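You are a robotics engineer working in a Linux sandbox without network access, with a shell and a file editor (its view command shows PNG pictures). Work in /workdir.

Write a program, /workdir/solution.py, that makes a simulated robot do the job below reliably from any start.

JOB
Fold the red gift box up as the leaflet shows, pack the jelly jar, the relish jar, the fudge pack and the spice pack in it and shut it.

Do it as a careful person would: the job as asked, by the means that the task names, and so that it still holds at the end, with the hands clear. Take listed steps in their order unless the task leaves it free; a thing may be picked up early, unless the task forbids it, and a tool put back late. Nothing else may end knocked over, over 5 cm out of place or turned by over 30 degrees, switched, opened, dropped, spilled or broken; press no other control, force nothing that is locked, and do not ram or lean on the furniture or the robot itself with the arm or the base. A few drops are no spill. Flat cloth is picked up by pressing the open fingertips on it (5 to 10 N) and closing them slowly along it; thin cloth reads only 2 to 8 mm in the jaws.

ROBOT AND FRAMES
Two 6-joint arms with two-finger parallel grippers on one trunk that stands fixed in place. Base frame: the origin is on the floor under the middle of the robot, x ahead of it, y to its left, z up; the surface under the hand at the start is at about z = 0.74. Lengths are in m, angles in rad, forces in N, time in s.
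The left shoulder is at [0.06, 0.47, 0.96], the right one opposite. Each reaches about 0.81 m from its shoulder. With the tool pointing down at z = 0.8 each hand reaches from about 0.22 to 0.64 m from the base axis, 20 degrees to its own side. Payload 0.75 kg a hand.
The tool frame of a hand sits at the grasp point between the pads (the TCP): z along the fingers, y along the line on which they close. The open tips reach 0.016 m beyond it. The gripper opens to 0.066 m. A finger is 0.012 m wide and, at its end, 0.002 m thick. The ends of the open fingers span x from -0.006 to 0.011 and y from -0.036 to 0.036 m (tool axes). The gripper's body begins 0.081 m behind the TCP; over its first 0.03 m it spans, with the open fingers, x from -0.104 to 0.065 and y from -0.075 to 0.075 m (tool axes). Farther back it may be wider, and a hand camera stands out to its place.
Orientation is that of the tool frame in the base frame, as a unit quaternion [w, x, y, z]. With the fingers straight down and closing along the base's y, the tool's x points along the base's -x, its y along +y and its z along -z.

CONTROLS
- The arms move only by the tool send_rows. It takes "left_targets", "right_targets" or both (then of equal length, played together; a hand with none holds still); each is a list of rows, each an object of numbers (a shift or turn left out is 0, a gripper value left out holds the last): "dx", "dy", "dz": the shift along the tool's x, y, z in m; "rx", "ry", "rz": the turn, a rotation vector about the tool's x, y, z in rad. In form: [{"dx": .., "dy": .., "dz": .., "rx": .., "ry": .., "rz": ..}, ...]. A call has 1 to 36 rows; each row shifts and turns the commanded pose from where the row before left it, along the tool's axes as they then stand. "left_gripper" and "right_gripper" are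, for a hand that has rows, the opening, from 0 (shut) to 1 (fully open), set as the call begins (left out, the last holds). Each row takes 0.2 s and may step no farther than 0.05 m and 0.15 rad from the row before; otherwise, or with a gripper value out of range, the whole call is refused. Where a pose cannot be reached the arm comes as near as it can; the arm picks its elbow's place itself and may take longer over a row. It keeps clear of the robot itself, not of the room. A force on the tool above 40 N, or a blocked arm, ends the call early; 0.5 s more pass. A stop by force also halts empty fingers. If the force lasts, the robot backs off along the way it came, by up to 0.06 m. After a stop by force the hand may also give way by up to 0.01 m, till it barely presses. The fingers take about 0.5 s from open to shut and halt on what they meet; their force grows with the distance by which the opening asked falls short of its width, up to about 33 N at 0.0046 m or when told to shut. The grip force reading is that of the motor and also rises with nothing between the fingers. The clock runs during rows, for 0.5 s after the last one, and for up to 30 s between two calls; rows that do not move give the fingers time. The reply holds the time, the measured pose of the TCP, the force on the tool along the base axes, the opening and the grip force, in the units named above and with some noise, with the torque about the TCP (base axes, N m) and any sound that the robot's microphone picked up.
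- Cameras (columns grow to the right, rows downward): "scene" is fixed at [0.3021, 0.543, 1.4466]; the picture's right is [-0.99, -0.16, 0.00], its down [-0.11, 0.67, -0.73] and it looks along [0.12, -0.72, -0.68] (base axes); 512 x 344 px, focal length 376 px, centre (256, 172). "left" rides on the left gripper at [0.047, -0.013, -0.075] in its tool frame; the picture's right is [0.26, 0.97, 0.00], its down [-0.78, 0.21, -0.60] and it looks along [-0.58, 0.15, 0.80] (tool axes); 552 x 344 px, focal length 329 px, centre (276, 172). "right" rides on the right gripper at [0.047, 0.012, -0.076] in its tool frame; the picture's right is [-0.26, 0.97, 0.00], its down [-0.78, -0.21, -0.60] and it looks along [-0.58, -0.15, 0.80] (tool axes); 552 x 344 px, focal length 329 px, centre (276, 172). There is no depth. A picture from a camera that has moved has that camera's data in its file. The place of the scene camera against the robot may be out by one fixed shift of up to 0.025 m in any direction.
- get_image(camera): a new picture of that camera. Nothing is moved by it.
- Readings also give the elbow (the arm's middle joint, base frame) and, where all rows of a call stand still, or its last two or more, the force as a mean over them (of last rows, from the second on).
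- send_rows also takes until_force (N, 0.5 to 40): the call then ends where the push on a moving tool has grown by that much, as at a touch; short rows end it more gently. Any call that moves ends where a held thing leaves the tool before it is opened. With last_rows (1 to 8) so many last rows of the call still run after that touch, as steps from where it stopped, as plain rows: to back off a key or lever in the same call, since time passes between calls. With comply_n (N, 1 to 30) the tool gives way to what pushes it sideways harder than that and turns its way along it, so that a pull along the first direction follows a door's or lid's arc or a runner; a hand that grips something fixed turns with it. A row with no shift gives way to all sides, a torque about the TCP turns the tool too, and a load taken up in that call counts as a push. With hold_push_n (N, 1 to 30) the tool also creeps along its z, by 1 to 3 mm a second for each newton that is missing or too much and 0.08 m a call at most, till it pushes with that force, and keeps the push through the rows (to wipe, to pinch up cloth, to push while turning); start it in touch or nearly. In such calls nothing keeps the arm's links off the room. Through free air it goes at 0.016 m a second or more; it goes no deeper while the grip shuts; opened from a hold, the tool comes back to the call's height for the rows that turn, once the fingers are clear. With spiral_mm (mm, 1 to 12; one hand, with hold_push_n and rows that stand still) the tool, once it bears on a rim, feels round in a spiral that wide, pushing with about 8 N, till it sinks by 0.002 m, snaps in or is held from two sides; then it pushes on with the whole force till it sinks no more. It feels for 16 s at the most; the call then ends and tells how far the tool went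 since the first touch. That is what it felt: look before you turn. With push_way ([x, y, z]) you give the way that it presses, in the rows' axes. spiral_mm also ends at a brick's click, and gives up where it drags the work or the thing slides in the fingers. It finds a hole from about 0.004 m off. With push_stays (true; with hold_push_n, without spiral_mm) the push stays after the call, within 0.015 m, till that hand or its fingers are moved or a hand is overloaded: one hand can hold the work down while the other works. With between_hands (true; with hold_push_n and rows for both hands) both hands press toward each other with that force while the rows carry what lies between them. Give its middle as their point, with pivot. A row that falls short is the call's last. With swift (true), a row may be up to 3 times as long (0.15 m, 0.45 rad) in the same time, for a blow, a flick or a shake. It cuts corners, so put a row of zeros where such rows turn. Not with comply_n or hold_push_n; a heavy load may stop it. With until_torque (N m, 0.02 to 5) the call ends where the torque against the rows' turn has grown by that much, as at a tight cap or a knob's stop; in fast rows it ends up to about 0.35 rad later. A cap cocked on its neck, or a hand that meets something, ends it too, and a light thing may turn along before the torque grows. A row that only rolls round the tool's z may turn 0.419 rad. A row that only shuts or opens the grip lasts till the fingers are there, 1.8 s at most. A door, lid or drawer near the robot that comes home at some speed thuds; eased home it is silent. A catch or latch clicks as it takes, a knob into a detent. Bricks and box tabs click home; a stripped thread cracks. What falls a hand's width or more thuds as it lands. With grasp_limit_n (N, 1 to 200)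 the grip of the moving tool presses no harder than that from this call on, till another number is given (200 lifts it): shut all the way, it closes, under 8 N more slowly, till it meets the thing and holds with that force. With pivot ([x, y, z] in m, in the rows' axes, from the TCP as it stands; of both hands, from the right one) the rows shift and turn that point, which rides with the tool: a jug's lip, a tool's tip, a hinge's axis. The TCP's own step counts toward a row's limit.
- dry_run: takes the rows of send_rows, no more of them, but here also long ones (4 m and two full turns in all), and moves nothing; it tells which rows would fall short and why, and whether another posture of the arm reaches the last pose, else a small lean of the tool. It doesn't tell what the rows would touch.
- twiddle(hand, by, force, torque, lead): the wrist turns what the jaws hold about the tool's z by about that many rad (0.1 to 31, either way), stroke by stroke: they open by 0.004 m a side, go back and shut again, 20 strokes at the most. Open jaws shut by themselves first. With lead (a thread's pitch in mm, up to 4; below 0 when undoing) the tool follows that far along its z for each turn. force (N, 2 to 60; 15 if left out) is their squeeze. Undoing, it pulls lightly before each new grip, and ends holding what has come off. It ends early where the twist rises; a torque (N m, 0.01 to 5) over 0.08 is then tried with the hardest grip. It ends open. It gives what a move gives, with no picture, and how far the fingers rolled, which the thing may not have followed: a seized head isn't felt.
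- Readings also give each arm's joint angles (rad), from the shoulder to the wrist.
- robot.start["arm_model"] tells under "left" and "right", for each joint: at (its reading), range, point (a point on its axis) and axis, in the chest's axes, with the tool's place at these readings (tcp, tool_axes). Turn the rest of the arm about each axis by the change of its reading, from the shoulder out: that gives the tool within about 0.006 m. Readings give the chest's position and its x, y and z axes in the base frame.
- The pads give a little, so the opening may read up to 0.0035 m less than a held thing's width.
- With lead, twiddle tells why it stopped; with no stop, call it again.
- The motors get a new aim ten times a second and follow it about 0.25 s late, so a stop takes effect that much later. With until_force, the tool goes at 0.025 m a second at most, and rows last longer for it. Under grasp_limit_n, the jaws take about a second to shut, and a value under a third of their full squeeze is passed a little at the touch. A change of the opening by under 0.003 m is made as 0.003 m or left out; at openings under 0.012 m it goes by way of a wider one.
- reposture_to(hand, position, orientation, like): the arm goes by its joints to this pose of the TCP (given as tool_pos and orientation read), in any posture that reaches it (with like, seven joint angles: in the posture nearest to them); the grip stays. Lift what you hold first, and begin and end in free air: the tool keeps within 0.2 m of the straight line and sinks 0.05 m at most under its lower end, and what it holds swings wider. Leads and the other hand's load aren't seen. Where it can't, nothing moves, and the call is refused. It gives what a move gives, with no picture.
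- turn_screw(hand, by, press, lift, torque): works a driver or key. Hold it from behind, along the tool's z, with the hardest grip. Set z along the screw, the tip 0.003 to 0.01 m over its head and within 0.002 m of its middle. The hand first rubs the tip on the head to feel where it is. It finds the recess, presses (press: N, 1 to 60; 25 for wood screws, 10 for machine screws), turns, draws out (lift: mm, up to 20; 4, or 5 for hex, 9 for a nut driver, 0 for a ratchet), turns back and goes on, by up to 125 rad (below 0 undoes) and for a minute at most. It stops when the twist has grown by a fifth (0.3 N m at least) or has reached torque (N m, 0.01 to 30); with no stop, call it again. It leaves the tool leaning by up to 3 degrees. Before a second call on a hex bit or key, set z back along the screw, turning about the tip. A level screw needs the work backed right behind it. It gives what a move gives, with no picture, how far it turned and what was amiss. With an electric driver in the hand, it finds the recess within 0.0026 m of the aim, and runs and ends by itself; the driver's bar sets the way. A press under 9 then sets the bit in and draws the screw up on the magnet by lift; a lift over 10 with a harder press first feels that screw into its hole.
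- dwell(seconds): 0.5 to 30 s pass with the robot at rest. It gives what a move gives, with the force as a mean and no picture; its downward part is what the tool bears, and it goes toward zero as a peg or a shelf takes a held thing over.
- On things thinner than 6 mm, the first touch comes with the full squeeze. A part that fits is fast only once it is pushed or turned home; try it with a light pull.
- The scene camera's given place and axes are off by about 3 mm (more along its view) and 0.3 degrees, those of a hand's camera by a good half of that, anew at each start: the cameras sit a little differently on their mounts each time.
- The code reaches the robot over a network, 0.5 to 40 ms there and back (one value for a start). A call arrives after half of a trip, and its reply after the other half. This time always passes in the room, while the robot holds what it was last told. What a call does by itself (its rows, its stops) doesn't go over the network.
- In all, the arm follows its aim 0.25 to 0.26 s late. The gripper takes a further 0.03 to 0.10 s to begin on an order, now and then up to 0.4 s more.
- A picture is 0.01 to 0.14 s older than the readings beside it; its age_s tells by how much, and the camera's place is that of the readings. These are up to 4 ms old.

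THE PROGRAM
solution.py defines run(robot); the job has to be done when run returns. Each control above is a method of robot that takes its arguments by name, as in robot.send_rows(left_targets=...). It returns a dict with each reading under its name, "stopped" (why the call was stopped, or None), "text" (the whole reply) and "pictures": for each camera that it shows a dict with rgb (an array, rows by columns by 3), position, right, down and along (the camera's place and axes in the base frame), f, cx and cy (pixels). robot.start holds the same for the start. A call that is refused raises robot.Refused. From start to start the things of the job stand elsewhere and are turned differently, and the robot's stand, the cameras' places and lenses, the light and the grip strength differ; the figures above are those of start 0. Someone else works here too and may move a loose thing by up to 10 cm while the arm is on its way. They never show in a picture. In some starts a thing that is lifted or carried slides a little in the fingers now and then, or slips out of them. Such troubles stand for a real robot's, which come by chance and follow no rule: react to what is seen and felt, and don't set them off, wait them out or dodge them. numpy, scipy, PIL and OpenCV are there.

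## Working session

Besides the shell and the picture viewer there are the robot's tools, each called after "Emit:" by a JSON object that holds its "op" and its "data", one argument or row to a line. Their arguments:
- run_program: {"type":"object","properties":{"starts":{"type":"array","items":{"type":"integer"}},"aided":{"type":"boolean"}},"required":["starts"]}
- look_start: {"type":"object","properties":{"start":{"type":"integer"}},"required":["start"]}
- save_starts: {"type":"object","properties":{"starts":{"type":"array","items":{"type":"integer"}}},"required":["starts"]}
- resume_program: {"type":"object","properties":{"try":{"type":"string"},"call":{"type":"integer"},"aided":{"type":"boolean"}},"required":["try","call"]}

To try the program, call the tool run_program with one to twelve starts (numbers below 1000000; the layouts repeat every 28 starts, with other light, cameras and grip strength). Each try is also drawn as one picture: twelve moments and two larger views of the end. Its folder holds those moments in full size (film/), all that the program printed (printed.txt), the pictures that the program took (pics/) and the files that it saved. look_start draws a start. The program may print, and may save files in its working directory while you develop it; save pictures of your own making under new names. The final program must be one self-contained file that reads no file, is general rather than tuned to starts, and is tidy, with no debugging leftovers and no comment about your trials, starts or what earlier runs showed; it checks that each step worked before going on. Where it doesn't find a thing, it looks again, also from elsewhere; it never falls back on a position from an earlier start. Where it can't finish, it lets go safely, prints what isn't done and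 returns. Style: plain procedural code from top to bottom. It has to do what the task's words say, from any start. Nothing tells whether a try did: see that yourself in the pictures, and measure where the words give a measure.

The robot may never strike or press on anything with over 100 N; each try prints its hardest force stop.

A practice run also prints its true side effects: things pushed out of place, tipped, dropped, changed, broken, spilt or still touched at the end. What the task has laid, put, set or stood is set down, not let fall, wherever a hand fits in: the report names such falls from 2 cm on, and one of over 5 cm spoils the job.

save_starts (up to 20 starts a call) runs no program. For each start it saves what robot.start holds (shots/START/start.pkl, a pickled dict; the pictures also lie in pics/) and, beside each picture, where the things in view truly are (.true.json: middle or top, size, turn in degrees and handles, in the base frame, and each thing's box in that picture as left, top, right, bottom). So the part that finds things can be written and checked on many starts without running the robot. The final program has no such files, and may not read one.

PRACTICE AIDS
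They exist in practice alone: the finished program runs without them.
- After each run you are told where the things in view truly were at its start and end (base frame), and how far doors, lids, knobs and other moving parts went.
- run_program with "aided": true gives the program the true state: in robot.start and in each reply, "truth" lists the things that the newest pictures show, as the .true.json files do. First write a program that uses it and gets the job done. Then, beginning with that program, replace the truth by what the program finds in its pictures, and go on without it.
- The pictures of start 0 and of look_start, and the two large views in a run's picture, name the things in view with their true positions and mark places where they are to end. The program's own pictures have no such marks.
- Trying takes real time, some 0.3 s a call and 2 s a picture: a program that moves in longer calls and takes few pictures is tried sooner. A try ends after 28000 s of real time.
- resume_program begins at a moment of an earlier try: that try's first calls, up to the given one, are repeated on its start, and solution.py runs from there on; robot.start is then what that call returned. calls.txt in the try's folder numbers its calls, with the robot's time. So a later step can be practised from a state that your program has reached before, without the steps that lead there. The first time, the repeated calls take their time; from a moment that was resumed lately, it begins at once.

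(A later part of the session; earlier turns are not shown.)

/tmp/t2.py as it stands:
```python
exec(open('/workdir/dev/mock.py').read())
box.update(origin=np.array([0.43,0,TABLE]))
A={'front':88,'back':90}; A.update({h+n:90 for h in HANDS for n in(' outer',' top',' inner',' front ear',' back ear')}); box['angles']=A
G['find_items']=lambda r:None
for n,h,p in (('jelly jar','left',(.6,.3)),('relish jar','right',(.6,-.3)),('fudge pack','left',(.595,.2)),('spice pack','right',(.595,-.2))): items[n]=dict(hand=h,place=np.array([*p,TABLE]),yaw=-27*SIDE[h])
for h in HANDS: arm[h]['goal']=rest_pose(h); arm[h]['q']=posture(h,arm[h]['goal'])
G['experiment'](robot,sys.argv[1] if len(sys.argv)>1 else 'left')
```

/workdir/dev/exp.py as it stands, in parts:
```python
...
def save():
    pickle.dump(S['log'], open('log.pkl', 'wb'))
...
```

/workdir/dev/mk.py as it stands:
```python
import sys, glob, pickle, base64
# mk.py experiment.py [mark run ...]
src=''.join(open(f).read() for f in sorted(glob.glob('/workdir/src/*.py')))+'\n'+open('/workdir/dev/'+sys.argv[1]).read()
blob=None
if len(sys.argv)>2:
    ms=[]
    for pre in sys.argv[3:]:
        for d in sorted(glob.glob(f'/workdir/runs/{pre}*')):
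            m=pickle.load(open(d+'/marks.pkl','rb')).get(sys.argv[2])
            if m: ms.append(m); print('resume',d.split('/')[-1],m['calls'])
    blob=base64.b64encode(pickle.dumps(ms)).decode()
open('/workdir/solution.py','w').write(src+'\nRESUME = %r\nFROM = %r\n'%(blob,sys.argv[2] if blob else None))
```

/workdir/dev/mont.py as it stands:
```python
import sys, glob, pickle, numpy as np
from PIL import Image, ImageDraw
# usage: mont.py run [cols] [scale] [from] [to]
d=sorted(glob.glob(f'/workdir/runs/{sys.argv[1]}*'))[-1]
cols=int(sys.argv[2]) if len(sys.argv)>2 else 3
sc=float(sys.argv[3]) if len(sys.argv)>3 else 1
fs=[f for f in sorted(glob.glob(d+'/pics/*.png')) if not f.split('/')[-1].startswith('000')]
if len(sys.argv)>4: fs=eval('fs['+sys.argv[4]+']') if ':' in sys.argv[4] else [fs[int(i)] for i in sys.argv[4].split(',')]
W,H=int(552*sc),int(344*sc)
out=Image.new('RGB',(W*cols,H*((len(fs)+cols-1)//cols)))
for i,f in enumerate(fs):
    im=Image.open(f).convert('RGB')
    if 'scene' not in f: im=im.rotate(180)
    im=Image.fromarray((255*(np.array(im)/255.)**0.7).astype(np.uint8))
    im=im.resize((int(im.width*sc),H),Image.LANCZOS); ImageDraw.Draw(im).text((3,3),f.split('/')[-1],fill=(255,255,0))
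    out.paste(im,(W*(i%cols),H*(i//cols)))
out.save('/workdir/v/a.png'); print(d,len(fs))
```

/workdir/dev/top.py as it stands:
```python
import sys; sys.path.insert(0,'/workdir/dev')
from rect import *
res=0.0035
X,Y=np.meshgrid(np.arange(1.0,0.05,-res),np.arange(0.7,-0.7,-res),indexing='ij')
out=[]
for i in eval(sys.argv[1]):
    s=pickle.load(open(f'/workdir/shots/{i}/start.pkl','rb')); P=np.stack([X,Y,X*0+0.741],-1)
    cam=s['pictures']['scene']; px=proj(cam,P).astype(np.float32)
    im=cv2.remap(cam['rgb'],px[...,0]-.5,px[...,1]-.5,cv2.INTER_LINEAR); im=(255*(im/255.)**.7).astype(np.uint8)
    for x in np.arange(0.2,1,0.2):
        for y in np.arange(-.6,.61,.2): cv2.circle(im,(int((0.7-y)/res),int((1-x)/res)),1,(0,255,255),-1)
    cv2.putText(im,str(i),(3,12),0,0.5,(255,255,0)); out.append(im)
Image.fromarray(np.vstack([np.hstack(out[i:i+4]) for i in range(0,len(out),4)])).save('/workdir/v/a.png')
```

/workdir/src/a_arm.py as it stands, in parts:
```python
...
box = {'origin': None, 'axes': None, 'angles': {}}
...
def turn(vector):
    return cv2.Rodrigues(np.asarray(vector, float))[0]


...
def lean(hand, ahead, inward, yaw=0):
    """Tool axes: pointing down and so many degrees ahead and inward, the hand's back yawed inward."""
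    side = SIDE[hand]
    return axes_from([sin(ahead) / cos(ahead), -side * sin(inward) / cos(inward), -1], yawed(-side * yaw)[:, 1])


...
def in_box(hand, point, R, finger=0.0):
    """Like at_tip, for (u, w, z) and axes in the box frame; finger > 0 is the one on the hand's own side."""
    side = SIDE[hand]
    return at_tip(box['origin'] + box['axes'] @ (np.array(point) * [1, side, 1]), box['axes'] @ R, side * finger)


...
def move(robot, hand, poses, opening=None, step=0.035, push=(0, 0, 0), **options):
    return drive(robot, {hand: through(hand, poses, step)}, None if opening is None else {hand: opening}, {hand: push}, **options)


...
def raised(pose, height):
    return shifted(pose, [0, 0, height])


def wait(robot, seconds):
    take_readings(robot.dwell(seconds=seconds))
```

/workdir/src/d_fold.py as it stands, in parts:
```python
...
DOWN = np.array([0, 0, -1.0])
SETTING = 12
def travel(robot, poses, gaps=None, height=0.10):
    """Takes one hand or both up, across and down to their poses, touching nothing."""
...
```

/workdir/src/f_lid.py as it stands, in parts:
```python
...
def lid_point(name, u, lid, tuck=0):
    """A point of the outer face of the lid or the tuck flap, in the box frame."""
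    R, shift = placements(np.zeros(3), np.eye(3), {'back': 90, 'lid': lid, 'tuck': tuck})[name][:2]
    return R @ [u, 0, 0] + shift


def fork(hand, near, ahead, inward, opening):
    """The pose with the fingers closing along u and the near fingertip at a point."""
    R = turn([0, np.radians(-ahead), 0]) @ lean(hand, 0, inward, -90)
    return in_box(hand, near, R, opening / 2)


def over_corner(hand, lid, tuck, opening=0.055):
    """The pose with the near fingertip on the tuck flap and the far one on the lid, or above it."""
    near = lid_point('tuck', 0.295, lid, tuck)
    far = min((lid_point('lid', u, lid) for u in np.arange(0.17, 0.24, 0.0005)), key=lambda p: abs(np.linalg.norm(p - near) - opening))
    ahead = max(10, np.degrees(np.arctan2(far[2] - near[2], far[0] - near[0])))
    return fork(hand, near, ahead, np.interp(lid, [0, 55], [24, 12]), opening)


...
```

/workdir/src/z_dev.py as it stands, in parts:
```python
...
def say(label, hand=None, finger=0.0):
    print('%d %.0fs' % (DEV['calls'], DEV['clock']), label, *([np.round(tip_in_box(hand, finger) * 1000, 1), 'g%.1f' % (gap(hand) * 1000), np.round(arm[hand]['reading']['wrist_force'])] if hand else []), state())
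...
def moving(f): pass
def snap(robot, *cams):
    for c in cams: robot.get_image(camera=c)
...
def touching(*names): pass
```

View /workdir/v/a.png

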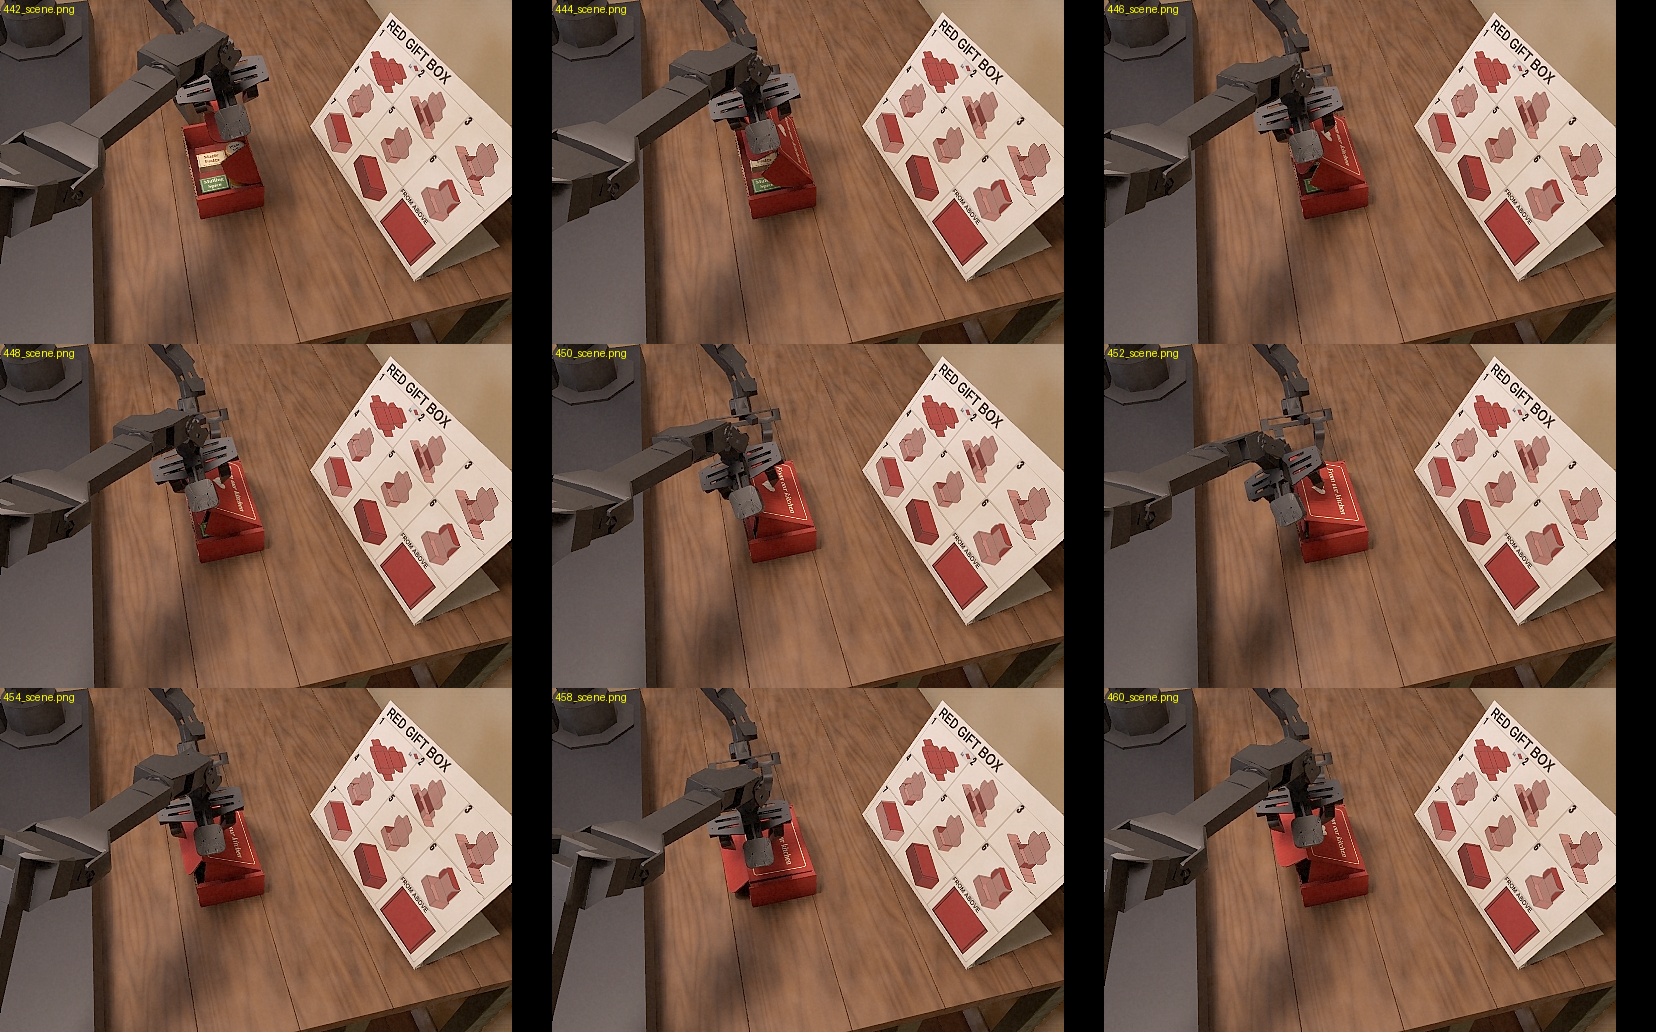

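```bash
cd /workdir; python3 - <<'E'
import re
s=open('src/f_lid.py').read()
i=s.index('def over_corner')
s=s[:i]+'''def over_corner(hand, lid, tuck, radius, opening=0.055):
    """The pose with the near fingertip on the tuck flap, so far from its crease, and the far one on the lid or above it."""
    near = lid_point('tuck', 0.2536 + radius, lid, tuck)
    far = min((lid_point('lid', u, lid) for u in np.arange(0.17, 0.24, 0.0005)), key=lambda p: abs(np.linalg.norm(p - near) - opening))
    ahead = max(10, np.degrees(np.arctan2(far[2] - near[2], far[0] - near[0])))
    return fork(hand, near, ahead, np.interp(lid, [0, 55], [24, 12]), opening)


def shut_lid(robot, hand):
    """One finger pushes the tuck flap round and in behind the front wall, the other presses the lid down."""
    path = np.array([(0, 56, 0.041), (15, 68, 0.041), (32, 82, 0.041), (46, 98, 0.04), (54, 112, 0.038), (61, 113, 0.035), (68, 109, 0.03), (74, 103, 0.024), (79, 96, 0.016)])
    touching('tuck', 'lid')
    travel(robot, {hand: raised(over_corner(hand, *path[0]), 0.025)}, {hand: 0.055}, 0.26)
    for a, b in zip(path, path[1:]):
        moving(lambda s: dict(box['angles'], lid=a[0] + s * (b[0] - a[0]), tuck=a[1] + s * (b[1] - a[1])))
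        move(robot, hand, [over_corner(hand, *(a + (b - a) * s)) for s in (0.25, 0.5, 0.75, 1)], step=0.01)
        snap(robot, 'scene'); say('  at %d %d' % tuple(b[:2]), hand, 0.0275)

    def on_lid(angle, ahead):
        return in_box(hand, lid_point('lid', 0.205, angle), turn([0, np.radians(-ahead), 0]) @ lean(hand, 0, 12, -90), -0.0275)
    box['angles'].update(lid=79, tuck=96)
    moving(lambda s: dict(box['angles'], lid=79 + 11 * s, tuck=96 - 6 * s))
    move(robot, hand, [on_lid(83, 0), on_lid(86, -5), on_lid(90, -5)], step=0.006)
    box['angles'].update(lid=90, tuck=90)
    snap(robot, 'scene'); say('  down', hand, -0.0275)
    move(robot, hand, [on_lid(90, -5)] * 3, push=DOWN * 8)
    wait(robot, SETTING)
    snap(robot, 'scene'); say('  pressed', hand, -0.0275)
    move(robot, hand, [raised(on_lid(90, -5), 0.06)], step=0.01)
    snap(robot, 'scene'); say('  off', hand)
'''
open('src/f_lid.py','w').write(s)
E
python3 dev/mk.py e14.py; python3 /tmp/t2.py packed | tail -20; python3 dev/mk.py e14.py wings 037_start3
```

```text
   ? 5 rows right f+/tuck 0@2; right f-/tuck 0@0
   ? 2 rows right f+/tuck 0@0; right f-/tuck 0@0
96s   let go
96s creased
103s   at 15 68
105s   at 32 82
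106s   at 46 98
108s   at 54 112
109s   at 61 113
110s   at 68 109
112s   at 74 103
113s   at 79 96
   ? 4 rows right f-/front 5@3
114s   down
   ? 3 rows right f-/front 5@0
127s   pressed
129s   off
   ? 2 rows left f+/left front ear 3@0; left f+/left outer 0@0; left f+/left top 0@0; left f+/left inner 4@0; left f-/left outer 0@0; left f-/left top 0@0; left f-/left inner 4@0
   ? 4 rows left f+/left front ear 3@0; left f+/left outer 0@0; left f+/left top 0@0; left f+/left inner 4@0; left f-/left outer 0@0; left f-/left top 0@0; left f-/left inner 4@0
147s shut
resume 037_start3 378
```

Emit:
{"op": "resume_program", "data": {
  "try": "037_start3",
  "call": 378,
  "aided": true
}}

```text
start 3: the program ran to its end; ended at 779 s after 43 calls; force stops 0; side effects: none; picture: runs/040_start3/film.png
truly, at the start (base frame, m): red gift box middle [0.305, -0.045, 0.741], turned -96.0 degrees; jelly jar middle [0.422, 0.243, 0.76], turned 3.0 degrees; red gift box inside top [0.309, -0.046, 0.743], turned -96.0 degrees; relish jar middle [0.455, -0.271, 0.76], turned 12.0 degrees; fudge pack middle [0.574, 0.194, 0.75], turned 5.0 degrees; spice pack middle [0.546, -0.253, 0.75], turned -39.0 degrees; red gift box right outer wall middle [0.291, -0.176, 0.741], turned to 0.0 degrees (shut 90.0, open 0.0); red gift box right back ear middle [0.386, -0.179, 0.741], turned to 0.0 degrees (shut 90.0, open 0.0); red gift box right wall top middle [0.287, -0.211, 0.741], turned to 0.0 degrees (shut 90.0, open 0.0); red gift box back wall middle [0.401, -0.056, 0.741], turned to -0.0 degrees (shut 90.0, open 0.0); red gift box right inner wall middle [0.283, -0.246, 0.741], turned to 0.0 degrees (shut 90.0, open 0.0); red gift box left wall top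 middle [0.323, 0.121, 0.741], turned to 0.0 degrees (shut 90.0, open 0.0); red gift box left inner wall middle [0.327, 0.156, 0.741], turned to 0.0 degrees (shut 90.0, open 0.0); red gift box left outer wall middle [0.319, 0.085, 0.741], turned to 0.0 degrees (shut 90.0, open 0.0); red gift box right front ear middle [0.197, -0.158, 0.741], turned to -0.0 degrees (shut 90.0, open 0.0); red gift box front wall middle [0.209, -0.035, 0.741], turned to 0.0 degrees (shut 90.0, open 0.0)
truly, at the end (base frame, m): red gift box right wall top middle [0.427, -0.097, 0.807], turned to 80.7 degrees (shut 90.0, open 0.0); red gift box left wall top middle [0.423, 0.094, 0.807], turned to 79.7 degrees (shut 90.0, open 0.0); red gift box right outer wall middle [0.427, -0.1, 0.774], turned to 89.6 degrees (shut 90.0, open 0.0); red gift box right inner wall middle [0.427, -0.093, 0.776], turned to 98.6 degrees (shut 90.0, open 0.0); red gift box left outer wall middle [0.423, 0.097, 0.774], turned to 89.7 degrees (shut 90.0, open 0.0); red gift box right lid wing middle [0.427, -0.089, 0.78], turned to 89.1 degrees (shut 90.0, open 0.0); red gift box left inner wall middle [0.424, 0.09, 0.776], turned to 99.5 degrees (shut 90.0, open 0.0); red gift box left lid wing middle [0.424, 0.086, 0.78], turned to 89.1 degrees (shut 90.0, open 0.0); red gift box front wall middle [0.361, -0.003, 0.774], turned to 89.2 degrees (shut 90.0, open 0.0); red gift box lid middle [0.426, -0.001, 0.804], turned to 91.0 degrees (shut 90.0, open 0.0); red gift box back wall middle [0.489, 0.0, 0.774], turned to 91.2 degrees (shut 90.0, open 0.0)
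truly, parts that move: red gift box right outer wall turns from 90 (shut) to 0 (open) degrees: 0 at the start, 0 to 89.6 on the way, 89.6 at the end; red gift box right back ear turns from 90 (shut) to 0 (open) degrees: 0 at the start, 0 to 0 on the way, 0 at the end; red gift box right wall top turns from 90 (shut) to 0 (open) degrees: 0 at the start, 0 to 80.7 on the way, 80.7 at the end; red gift box back wall turns from 90 (shut) to 0 (open) degrees: -0 at the start, -0 to 91.2 on the way, 91.2 at the end; red gift box right inner wall turns from 90 (shut) to 0 (open) degrees: 0 at the start, 0 to 98.6 on the way, 98.6 at the end; red gift box left wall top turns from 90 (shut) to 0 (open) degrees: 0 at the start, 0 to 79.8 on the way, 79.7 at the end; red gift box left inner wall turns from 90 (shut) to 0 (open) degrees: 0 at the start, 0 to 99.5 on the way, 99.5 at the end; red gift box left outer wall turns from 90 (shut) to 0 (open) degrees: 0 at the start, 0 to 89.7 on the way, 89.7 at the end
381 709s   holds [-20.7  97.2  67.2] g49.3 [ 1.  0. 19.] lid=-2 tuck=2 lw=86 rw=86 | 424 -1 742 y1 t0
384 719s   bent [ 40.4  61.1 190.4] g2.0 [-5. -5.  5.] lid=-5 tuck=96 lw=86 rw=86 | 425 -1 742 y1 t0
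388 723s   let go [  6.6 115.1 227. ] g40.0 [ 9.  6. -6.] tuck=55 lw=86 rw=86 | 425 -1 741 y1 t0
388 723s == creased tuck=55 lw=86 rw=86 | 425 -1 741 y1 t0
393 731s   at 15 68 [ -6.    1.  192.2] g54.7 [11. 11. -0.] lid=13 tuck=73 lw=86 rw=86 | 425 -1 741 y1 t0
395 733s   at 32 82 [-37.5   1.7 155.5] g54.9 [6. 6. 3.] lid=30 tuck=87 lw=87 rw=86 | 425 -1 741 y1 t0
397 734s   at 46 98 [-51.9  -0.6 122.1] g55.1 [ 0. -1.  7.] lid=44 tuck=97 lw=88 rw=88 | 425 -1 741 y1 t0
399 736s   at 54 112 [-49.7  -3.2 105.8] g55.4 [-10. -14.   4.] lid=50 tuck=107 lw=88 rw=88 | 425 -1 741 y1 t0
401 737s   at 61 113 [-51.   -4.   96.9] g55.6 [-1.  0.  9.] lid=56 tuck=109 lw=88 rw=88 | 425 -1 741 y1 t0
403 739s   at 68 109 [-55.7  -3.9  87.3] g55.8 [ 7. 14.  2.] lid=64 tuck=106 lw=89 rw=88 | 426 -1 741 y1 t0
   ! call 404 ['stopped in row 4 (right hand): the held thing left the tool; the commanded pose is now the measured one']
405 741s   at 74 103 [-58.8  -3.7  80.1] g55.3 [3. 6. 3.] lid=69 tuck=103 lw=89 rw=89 | 426 -1 741 y1 t0
407 742s   at 79 96 [-60.5  -3.1  78.8] g55.1 [3. 4. 7.] lid=72 tuck=102 lw=89 rw=89 | 426 -1 741 y1 t0
409 744s   down [-11.1  -0.4  68.3] g55.1 [ -8. -10.   4.] lid=89 tuck=91 lw=89 rw=89 | 426 -1 741 y1 t0
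412 758s   pressed [-11.7   0.6  64.8] g54.9 [-2. -2.  8.] lid=91 tuck=89 lw=89 rw=89 | 425 -1 741 y1 t0
414 760s   off [-39.8   1.  123.3] g54.9 [ 2.  4. -8.] lid=91 tuck=89 lw=89 rw=89 | 425 -1 741 y1 t0
421 778s == shut lid=91 tuck=89 lw=89 rw=89 | 425 -1 741 y1 t0
```

View /workdir/runs/040_start3/film.png

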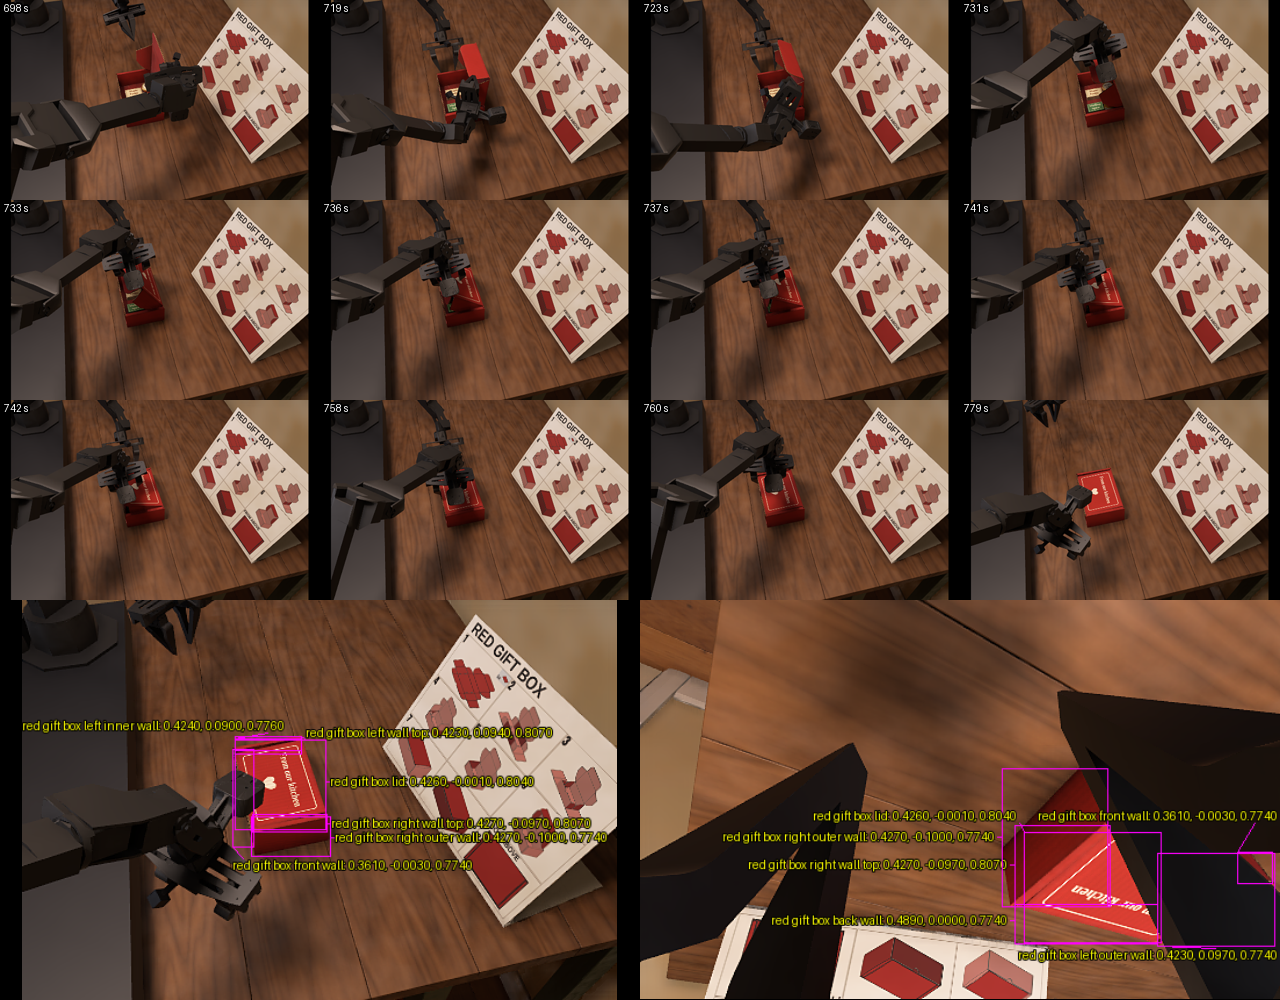

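```bash
cd /workdir; cat /tmp/top.py; ls dev; ls shots/3 shots/3/pics; python3 - <<'E'
import json,glob
for s in range(28):
    T={}
    for f in glob.glob(f'shots/{s}/pics/*.true.json'):
        t=json.load(open(f)); t=t['things'] if isinstance(t,dict) else t
        for x in t: T[x['name']]=x
    c=json.load(open(f'shots/{s}/pics/000_scene.json'))
    g=lambda n:'%4.0f %4.0f %4.0f'%(T[n]['centre'][0]*1000,T[n]['centre'][1]*1000,T[n]['yaw']+(90 if 'box' in n else 0)) if n in T else '       ?      '
    print('%2d'%s,'|'.join(g(n) for n in ['red gift box','jelly jar','fudge pack','relish jar','spice pack']), [round(v,2) for v in c['position']], [n for n in T if not n.startswith('red gift') and n.split()[-1] not in('jar','pack')])
E
```

```text
import pickle,sys,numpy as np,cv2
from PIL import Image
ims=[]
for st in eval(sys.argv[1]):
    p=pickle.load(open(f'/workdir/shots/{st}/start.pkl','rb'))['pictures']['scene']
    X,Y=np.meshgrid(np.arange(1.0,0.1,-0.003),np.arange(0.6,-0.55,-0.003),indexing='ij')
    d=np.stack([X,Y,X*0+.74],-1)-p['position']; z=d@p['along']
    im=cv2.remap(p['rgb'],np.float32(d@p['right']/z*p['f']+p['cx']),np.float32(d@p['down']/z*p['f']+p['cy']),cv2.INTER_LINEAR)
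    im=np.uint8(255*(im/255.)**.7)
    for x in (0.4,0.6,0.8):
        for y in (-.4,-.2,0,.2,.4): cv2.drawMarker(im,(int((.6-y)/.003),int((1-x)/.003)),(0,255,255),cv2.MARKER_CROSS,6)
    cv2.putText(im,str(st),(3,14),0,.5,(255,255,0)); ims.append(im)
Image.fromarray(np.vstack([np.hstack(ims[i:i+4]) for i in range(0,len(ims),4)])).save('/workdir/v/a.png')
cal1.py
cal2.py
cal3.py
cal4.py
cal5.py
design.py
e10.py
e11.py
e12.py
e13.py
e14.py
e15.py
e2.py
e3.py
e4.py
e5.py
e6.py
e7.py
e8.py
e9.py
exp.py
geo.py
kin.py
lay.py
mk.py
mk.sh
mock.py
model.py
mont.py
rect.py
top.py
vis.py
shots/3:
pics
start.pkl

shots/3/pics:
000_left.json
000_left.png
000_left.true.json
000_right.json
000_right.png
000_right.true.json
000_scene.json
000_scene.png
000_scene.true.json
 0  337  -51  -15| 534  168   33| 661  149 -149| 530 -334   94| 619 -318   56 [0.3, 0.54, 1.45] []
 1  314   14   24| 642  187   97| 393  317 -166| 422 -269 -130| 576  -92  -80 [0.05, -0.34, 1.58] []
 2  343 -144  -22| 469  103   49| 408  250  -97| 433 -343 -154| 668 -338  107 [0.34, -0.74, 1.45] []
 3  305  -45   -6| 422  243    3| 574  194    5| 455 -271   12| 546 -253  -39 [0.35, -0.63, 1.51] []
 4  252  -20  -30| 390  263  112| 552   20  -60| 524 -300  -80| 583 -193  -73 [0.08, -0.76, 1.83] []
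 5  246  -46    2| 417  182   75| 490  310 -153| 369 -316    7| 448 -261  -39 [-0.27, -0.81, 2.14] []
 6  261   29    6| 406  219   19| 581  223  -32| 394 -228 -144| 478 -177  113 [0.3, 0.55, 1.52] []
 7  279   69  -21| 488  238 -173| 499  313   53| 524 -275   70| 310 -254   51 [0.08, -0.67, 1.31] []
 8  313   49   -3| 411  368  -17| 491  259  -37| 425 -154   55| 544 -162   83 [0.2, -0.7, 1.75] []
 9  284 -110   10| 449  123  -37| 600  103  131| 448 -349   70| 560 -355  168 [0.25, -0.27, 1.71] []
10  300   78  -24| 439  339   57| 498  232   -2| 636 -104 -114| 384 -214 -153 [-0.08, -0.59, 1.79] []
11  330  -80  -22|       ?      | 639  129   13| 507 -312  165| 682 -348  160 [0.02, 1.23, 1.71] []
12  328   74  -13| 483  253  -33| 503  336  127| 471 -144   17| 592 -140  -69 [0.31, -0.62, 1.32] []
13  273   51   -6| 529  206  178| 491  297   91| 546 -205  164| 362 -266  132 [0.27, 0.71, 1.82] []
14  356   -6  -27| 370  245  130| 579  274   -2| 628 -273  -30| 364 -262    3 [0.47, -0.8, 1.35] []
15  276  -62    7| 531  238 -112| 586  137   97| 432 -245 -175| 404 -325  -67 [0.21, -0.0, 1.73] []
16  316  -18    9| 481  254  -15| 570  220  140| 468 -225  135| 565 -192    5 [0.27, 0.63, 1.43] []
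17  278  -30   10| 549  223  127| 399  178  154| 483 -202    4| 614 -247 -178 [0.22, 0.69, 1.36] []
18  300  -69   -8| 582  146  -24| 566  249  -66| 405 -350 -102| 575 -248   33 [0.35, 1.22, 1.9] []
19  293   61   14| 446  372  -81| 620  227   90| 583 -141  -24| 577 -223  177 [0.38, 0.66, 1.49] []
20  293   33  -27| 374  302  106| 504  347   53| 582 -219 -102| 400 -242    0 [0.23, -0.63, 1.41] []
21  279   31  -15| 477  209   74| 539  305  157| 553 -199   84| 637 -253   87 [0.15, -0.48, 1.61] []
22  334  -49  -26| 302  185  -68| 538  181  -61| 377 -347   -2| 494 -364 -172 [0.16, -0.5, 1.99] []
23  330   36  -27| 441  276    0| 582  141  107| 637 -193 -137| 555 -261  -88 [0.08, -0.4, 1.54] []
24  293   28   -6| 492  311    5| 540  200  149| 299 -237 -107| 655 -140  -61 [0.09, 0.97, 1.62] []
25  295  -53   18| 435  180  146| 538  192   53| 605 -196 -109| 369 -338 -150 [0.21, -0.71, 1.42] []
26  290   10   -4| 463  303   85| 525  207   11| 591 -229  155| 387 -268 -146 [0.32, -0.75, 1.33] []
27  254   14   -3| 473  190 -152| 350  278  121| 525 -292  -89| 448 -275 -101 [0.32, -0.68, 1.39] []
```

```bash
cd /workdir; python3 /tmp/top.py "range(0,16)"; cp v/a.png v/b.png; python3 /tmp/top.py "range(16,28)"
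```

```text
(no output)
```

View /workdir/v/b.png

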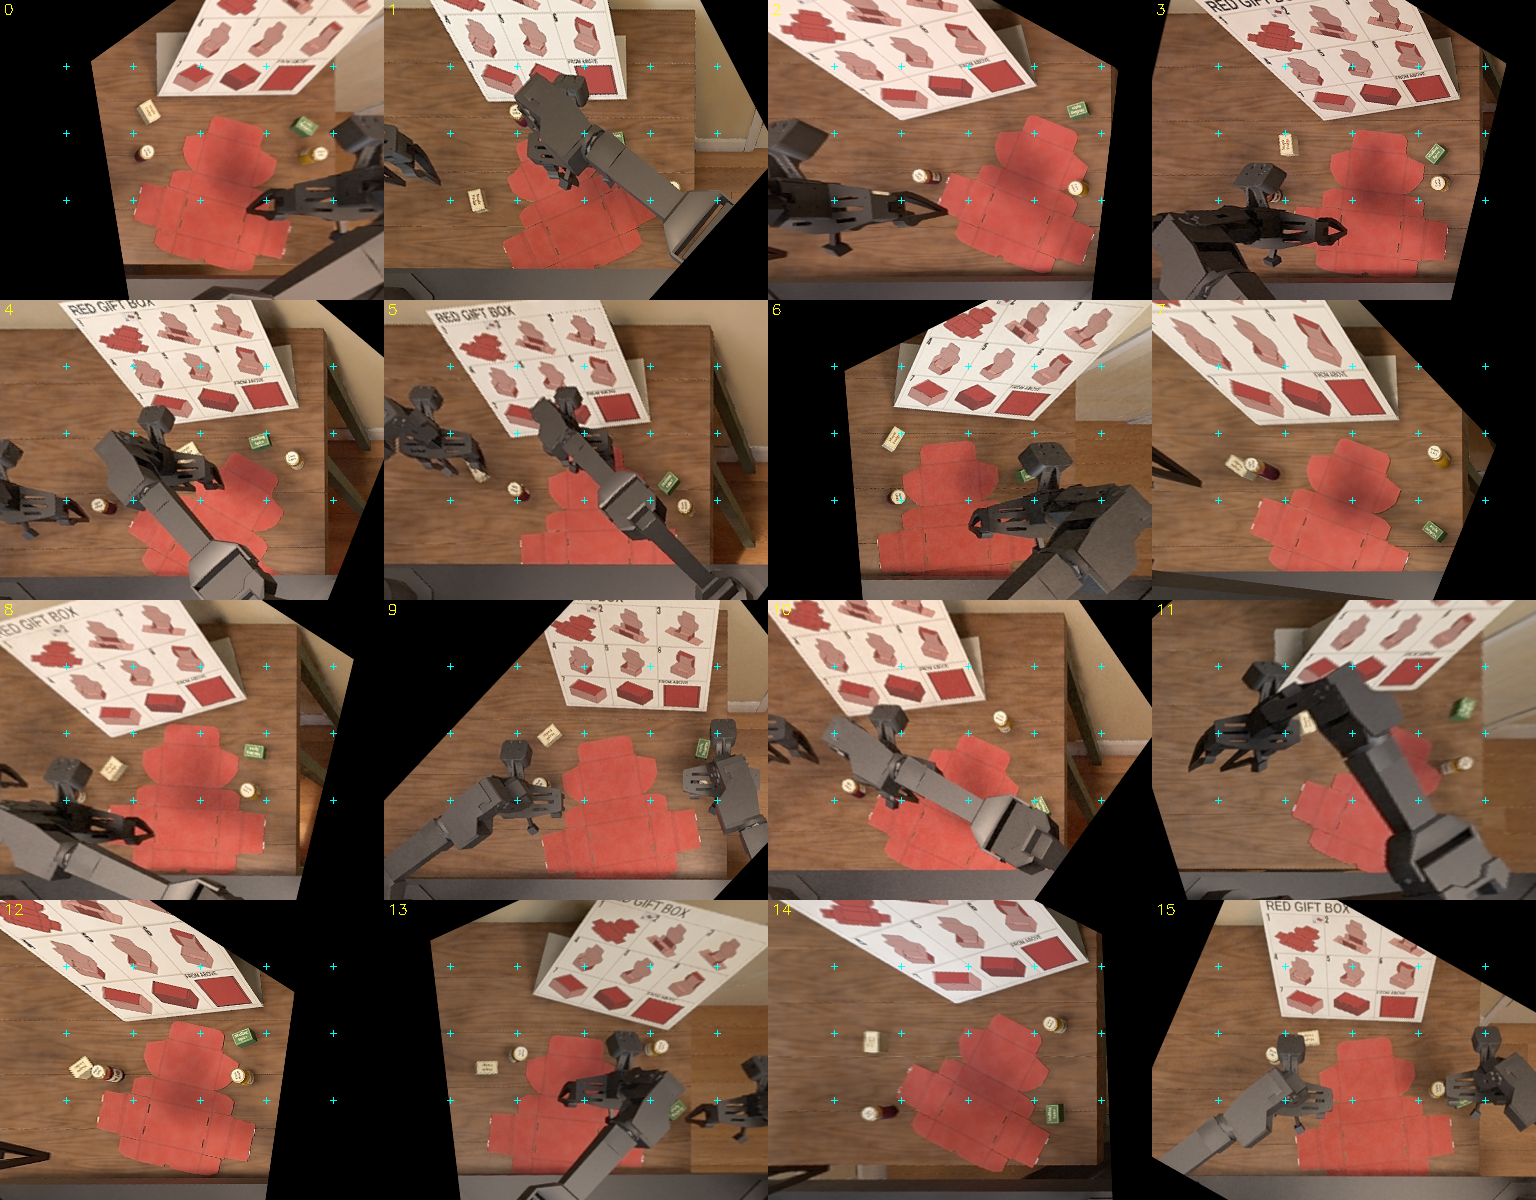

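View /workdir/v/a.png

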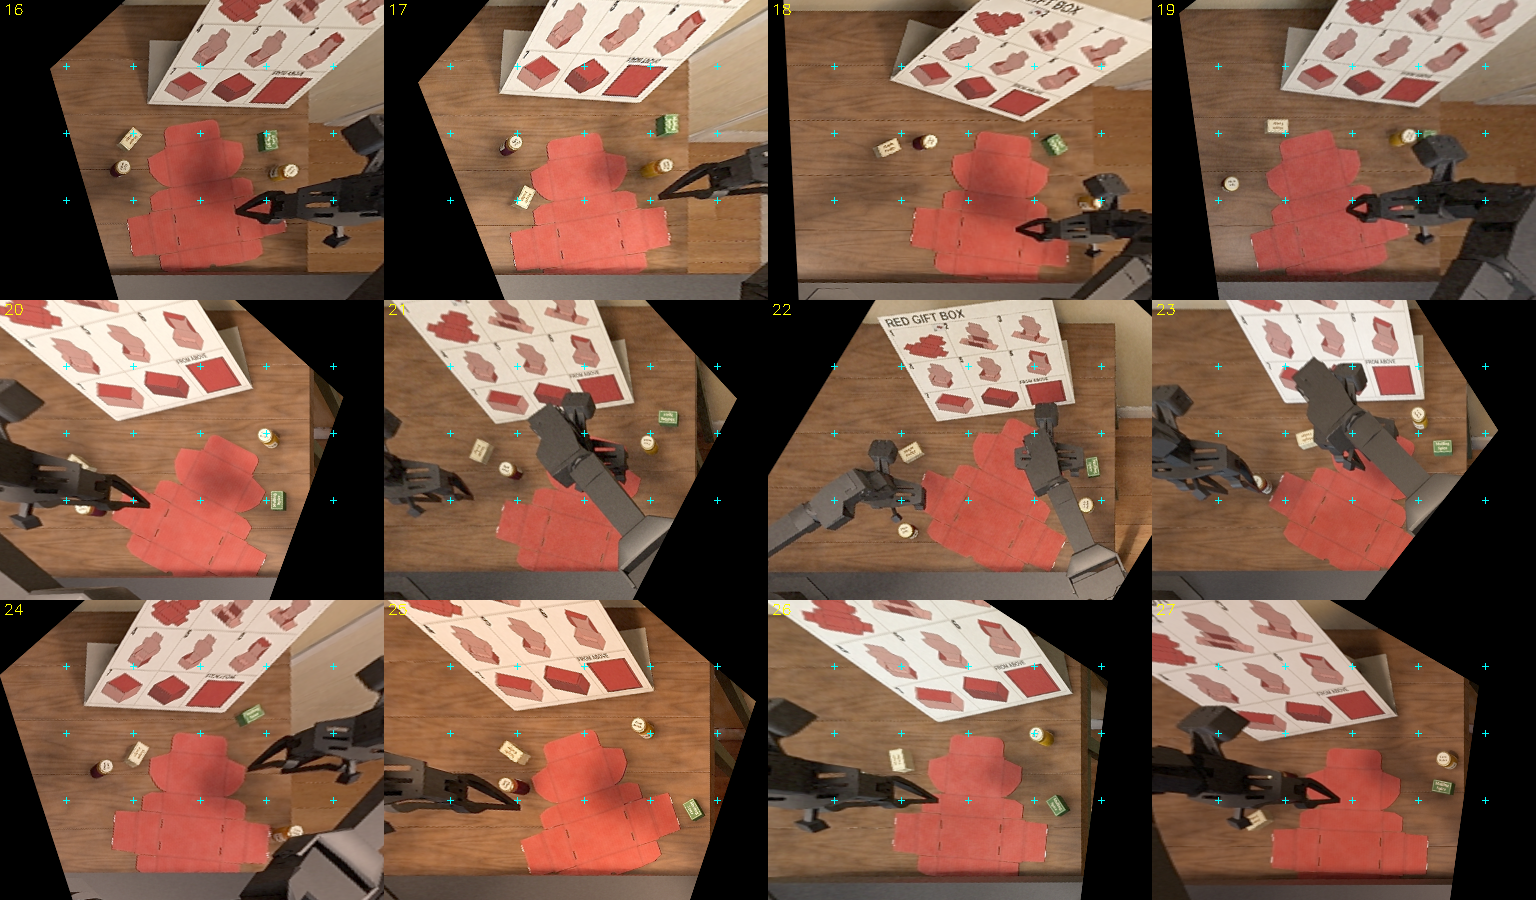

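```bash
cd /workdir; ls runs | tail -30 | tr '\n' ' '; ls runs/037_start3/pics/*.png | xargs -n1 basename | cat -n | tr '\n' ' ' | tr -s ' \t' ' '; python3 - <<'E'
import pickle,numpy as np,cv2,json,glob
from PIL import Image
tiles=[]
for s in range(0,28,3):
    for cam in ('left','right','scene'):
        t=json.load(open(f'/workdir/shots/{s}/pics/000_{cam}.true.json')); t=t['things'] if isinstance(t,dict) else t
        im=np.array(Image.open(f'/workdir/shots/{s}/pics/000_{cam}.png').convert('RGB'))
        for x in t:
            if x['name'].split()[-1] in('jar','pack') and cam!='scene':
                print(s,cam,x) if len(tiles)<2 else 0
                b=x.get('box') or x.get('pixels'); cx,cy=(b[0]+b[2])/2,(b[1]+b[3])/2
                tiles.append(cv2.resize(cv2.getRectSubPix(im,(80,80),(cx,cy)),(200,200)))
print(len(tiles))
tiles+= [tiles[0]*0]*(-len(tiles)%8)
Image.fromarray(np.vstack([np.hstack(tiles[i:i+8]) for i in range(0,len(tiles),8)])).save('/workdir/v/b.png')
E
```

```text
015_start26 015_start3 016_start26 017_start26 017_start3 018_start26 018_start3 019_start3 020_start3 021_start3 022_start3 023_start3 024_start3 025_start3 026_start3 027_start3 028_start3 029_start3 030_start3 031_start16 031_start3 032_start3 033_start3 034_start3 035_start3 036_start3 037_start3 038_start3 039_start3 040_start3  1 233_scene.png 2 236_scene.png 3 238_scene.png 4 240_scene.png 5 242_scene.png 6 244_scene.png 7 246_scene.png 8 251_right.png 9 255_scene.png 10 260_left.png 11 262_left.png 12 263_scene.png 13 268_scene.png 14 270_scene.png 15 271_left.png 16 274_scene.png 17 276_scene.png 18 278_scene.png 19 280_scene.png 20 282_scene.png 21 284_scene.png 22 289_left.png 23 295_scene.png 24 300_scene.png 25 301_left.png 26 302_right.png 27 303_scene.png 28 305_left.png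 29 311_left.png 30 316_left.png 31 317_scene.png 32 320_scene.png 33 322_right.png 34 328_right.png 35 333_right.png 36 334_scene.png 37 337_scene.png 38 344_scene.png 39 347_left.png 40 353_left.png 41 358_left.png 42 359_scene.png 43 362_scene.png 44 369_scene.png 45 372_right.png 46 378_right.png 47 383_right.png 48 384_scene.png 49 387_scene.png 50 396_scene.png 51 398_scene.png 52 403_scene.png 53 412_scene.png 54 414_scene.png 55 418_scene.png 56 422_scene.png 57 423_scene.png 0 left {'name': 'jelly jar', 'centre': [0.534, 0.168, 0.76], 'size': [0.043, 0.043, 0.04], 'yaw': 33.0, 'tilt': 0, 'foot_top_z': [0.74, 0.78], 'box': [294, 158, 330, 202]}
0 left {'name': 'relish jar', 'centre': [0.53, -0.334, 0.76], 'size': [0.043, 0.043, 0.04], 'yaw': 94.0, 'tilt': 0, 'foot_top_z': [0.74, 0.78]}Traceback (most recent call last):
  File "<stdin>", line 11, in <module>
TypeError: 'NoneType' object is not subscriptable
```

```bash
cd /workdir; python3 dev/mont.py 037_start3 3 1 "27,28,29,32,38,39,44,45,46"; python3 - <<'E'
import pickle,numpy as np,cv2,json,glob
from PIL import Image
tiles=[]
for s in range(0,28,1):
    for cam in ('left','right','scene'):
        t=json.load(open(f'/workdir/shots/{s}/pics/000_{cam}.true.json')); t=t['things'] if isinstance(t,dict) else t
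        im=np.array(Image.open(f'/workdir/shots/{s}/pics/000_{cam}.png').convert('RGB'))
        for x in t:
            if x['name'].split()[-1] in('jar','pack') and cam!='scene' and x.get('box'):
                b=x.get('box'); cx,cy=(b[0]+b[2])/2,(b[1]+b[3])/2
                if b[0]>5 and b[2]<545 and b[1]>5 and b[3]<340: tiles.append(cv2.resize(cv2.getRectSubPix(im,(70,70),(cx,cy)),(140,140)))
print(len(tiles)); tiles=tiles[:55]
tiles+= [tiles[0]*0]*(-len(tiles)%11)
Image.fromarray(np.vstack([np.hstack(tiles[i:i+11]) for i in range(0,len(tiles),11)])).save('/workdir/v/b.png')
E
```

```text
/workdir/runs/037_start3 9
103
```

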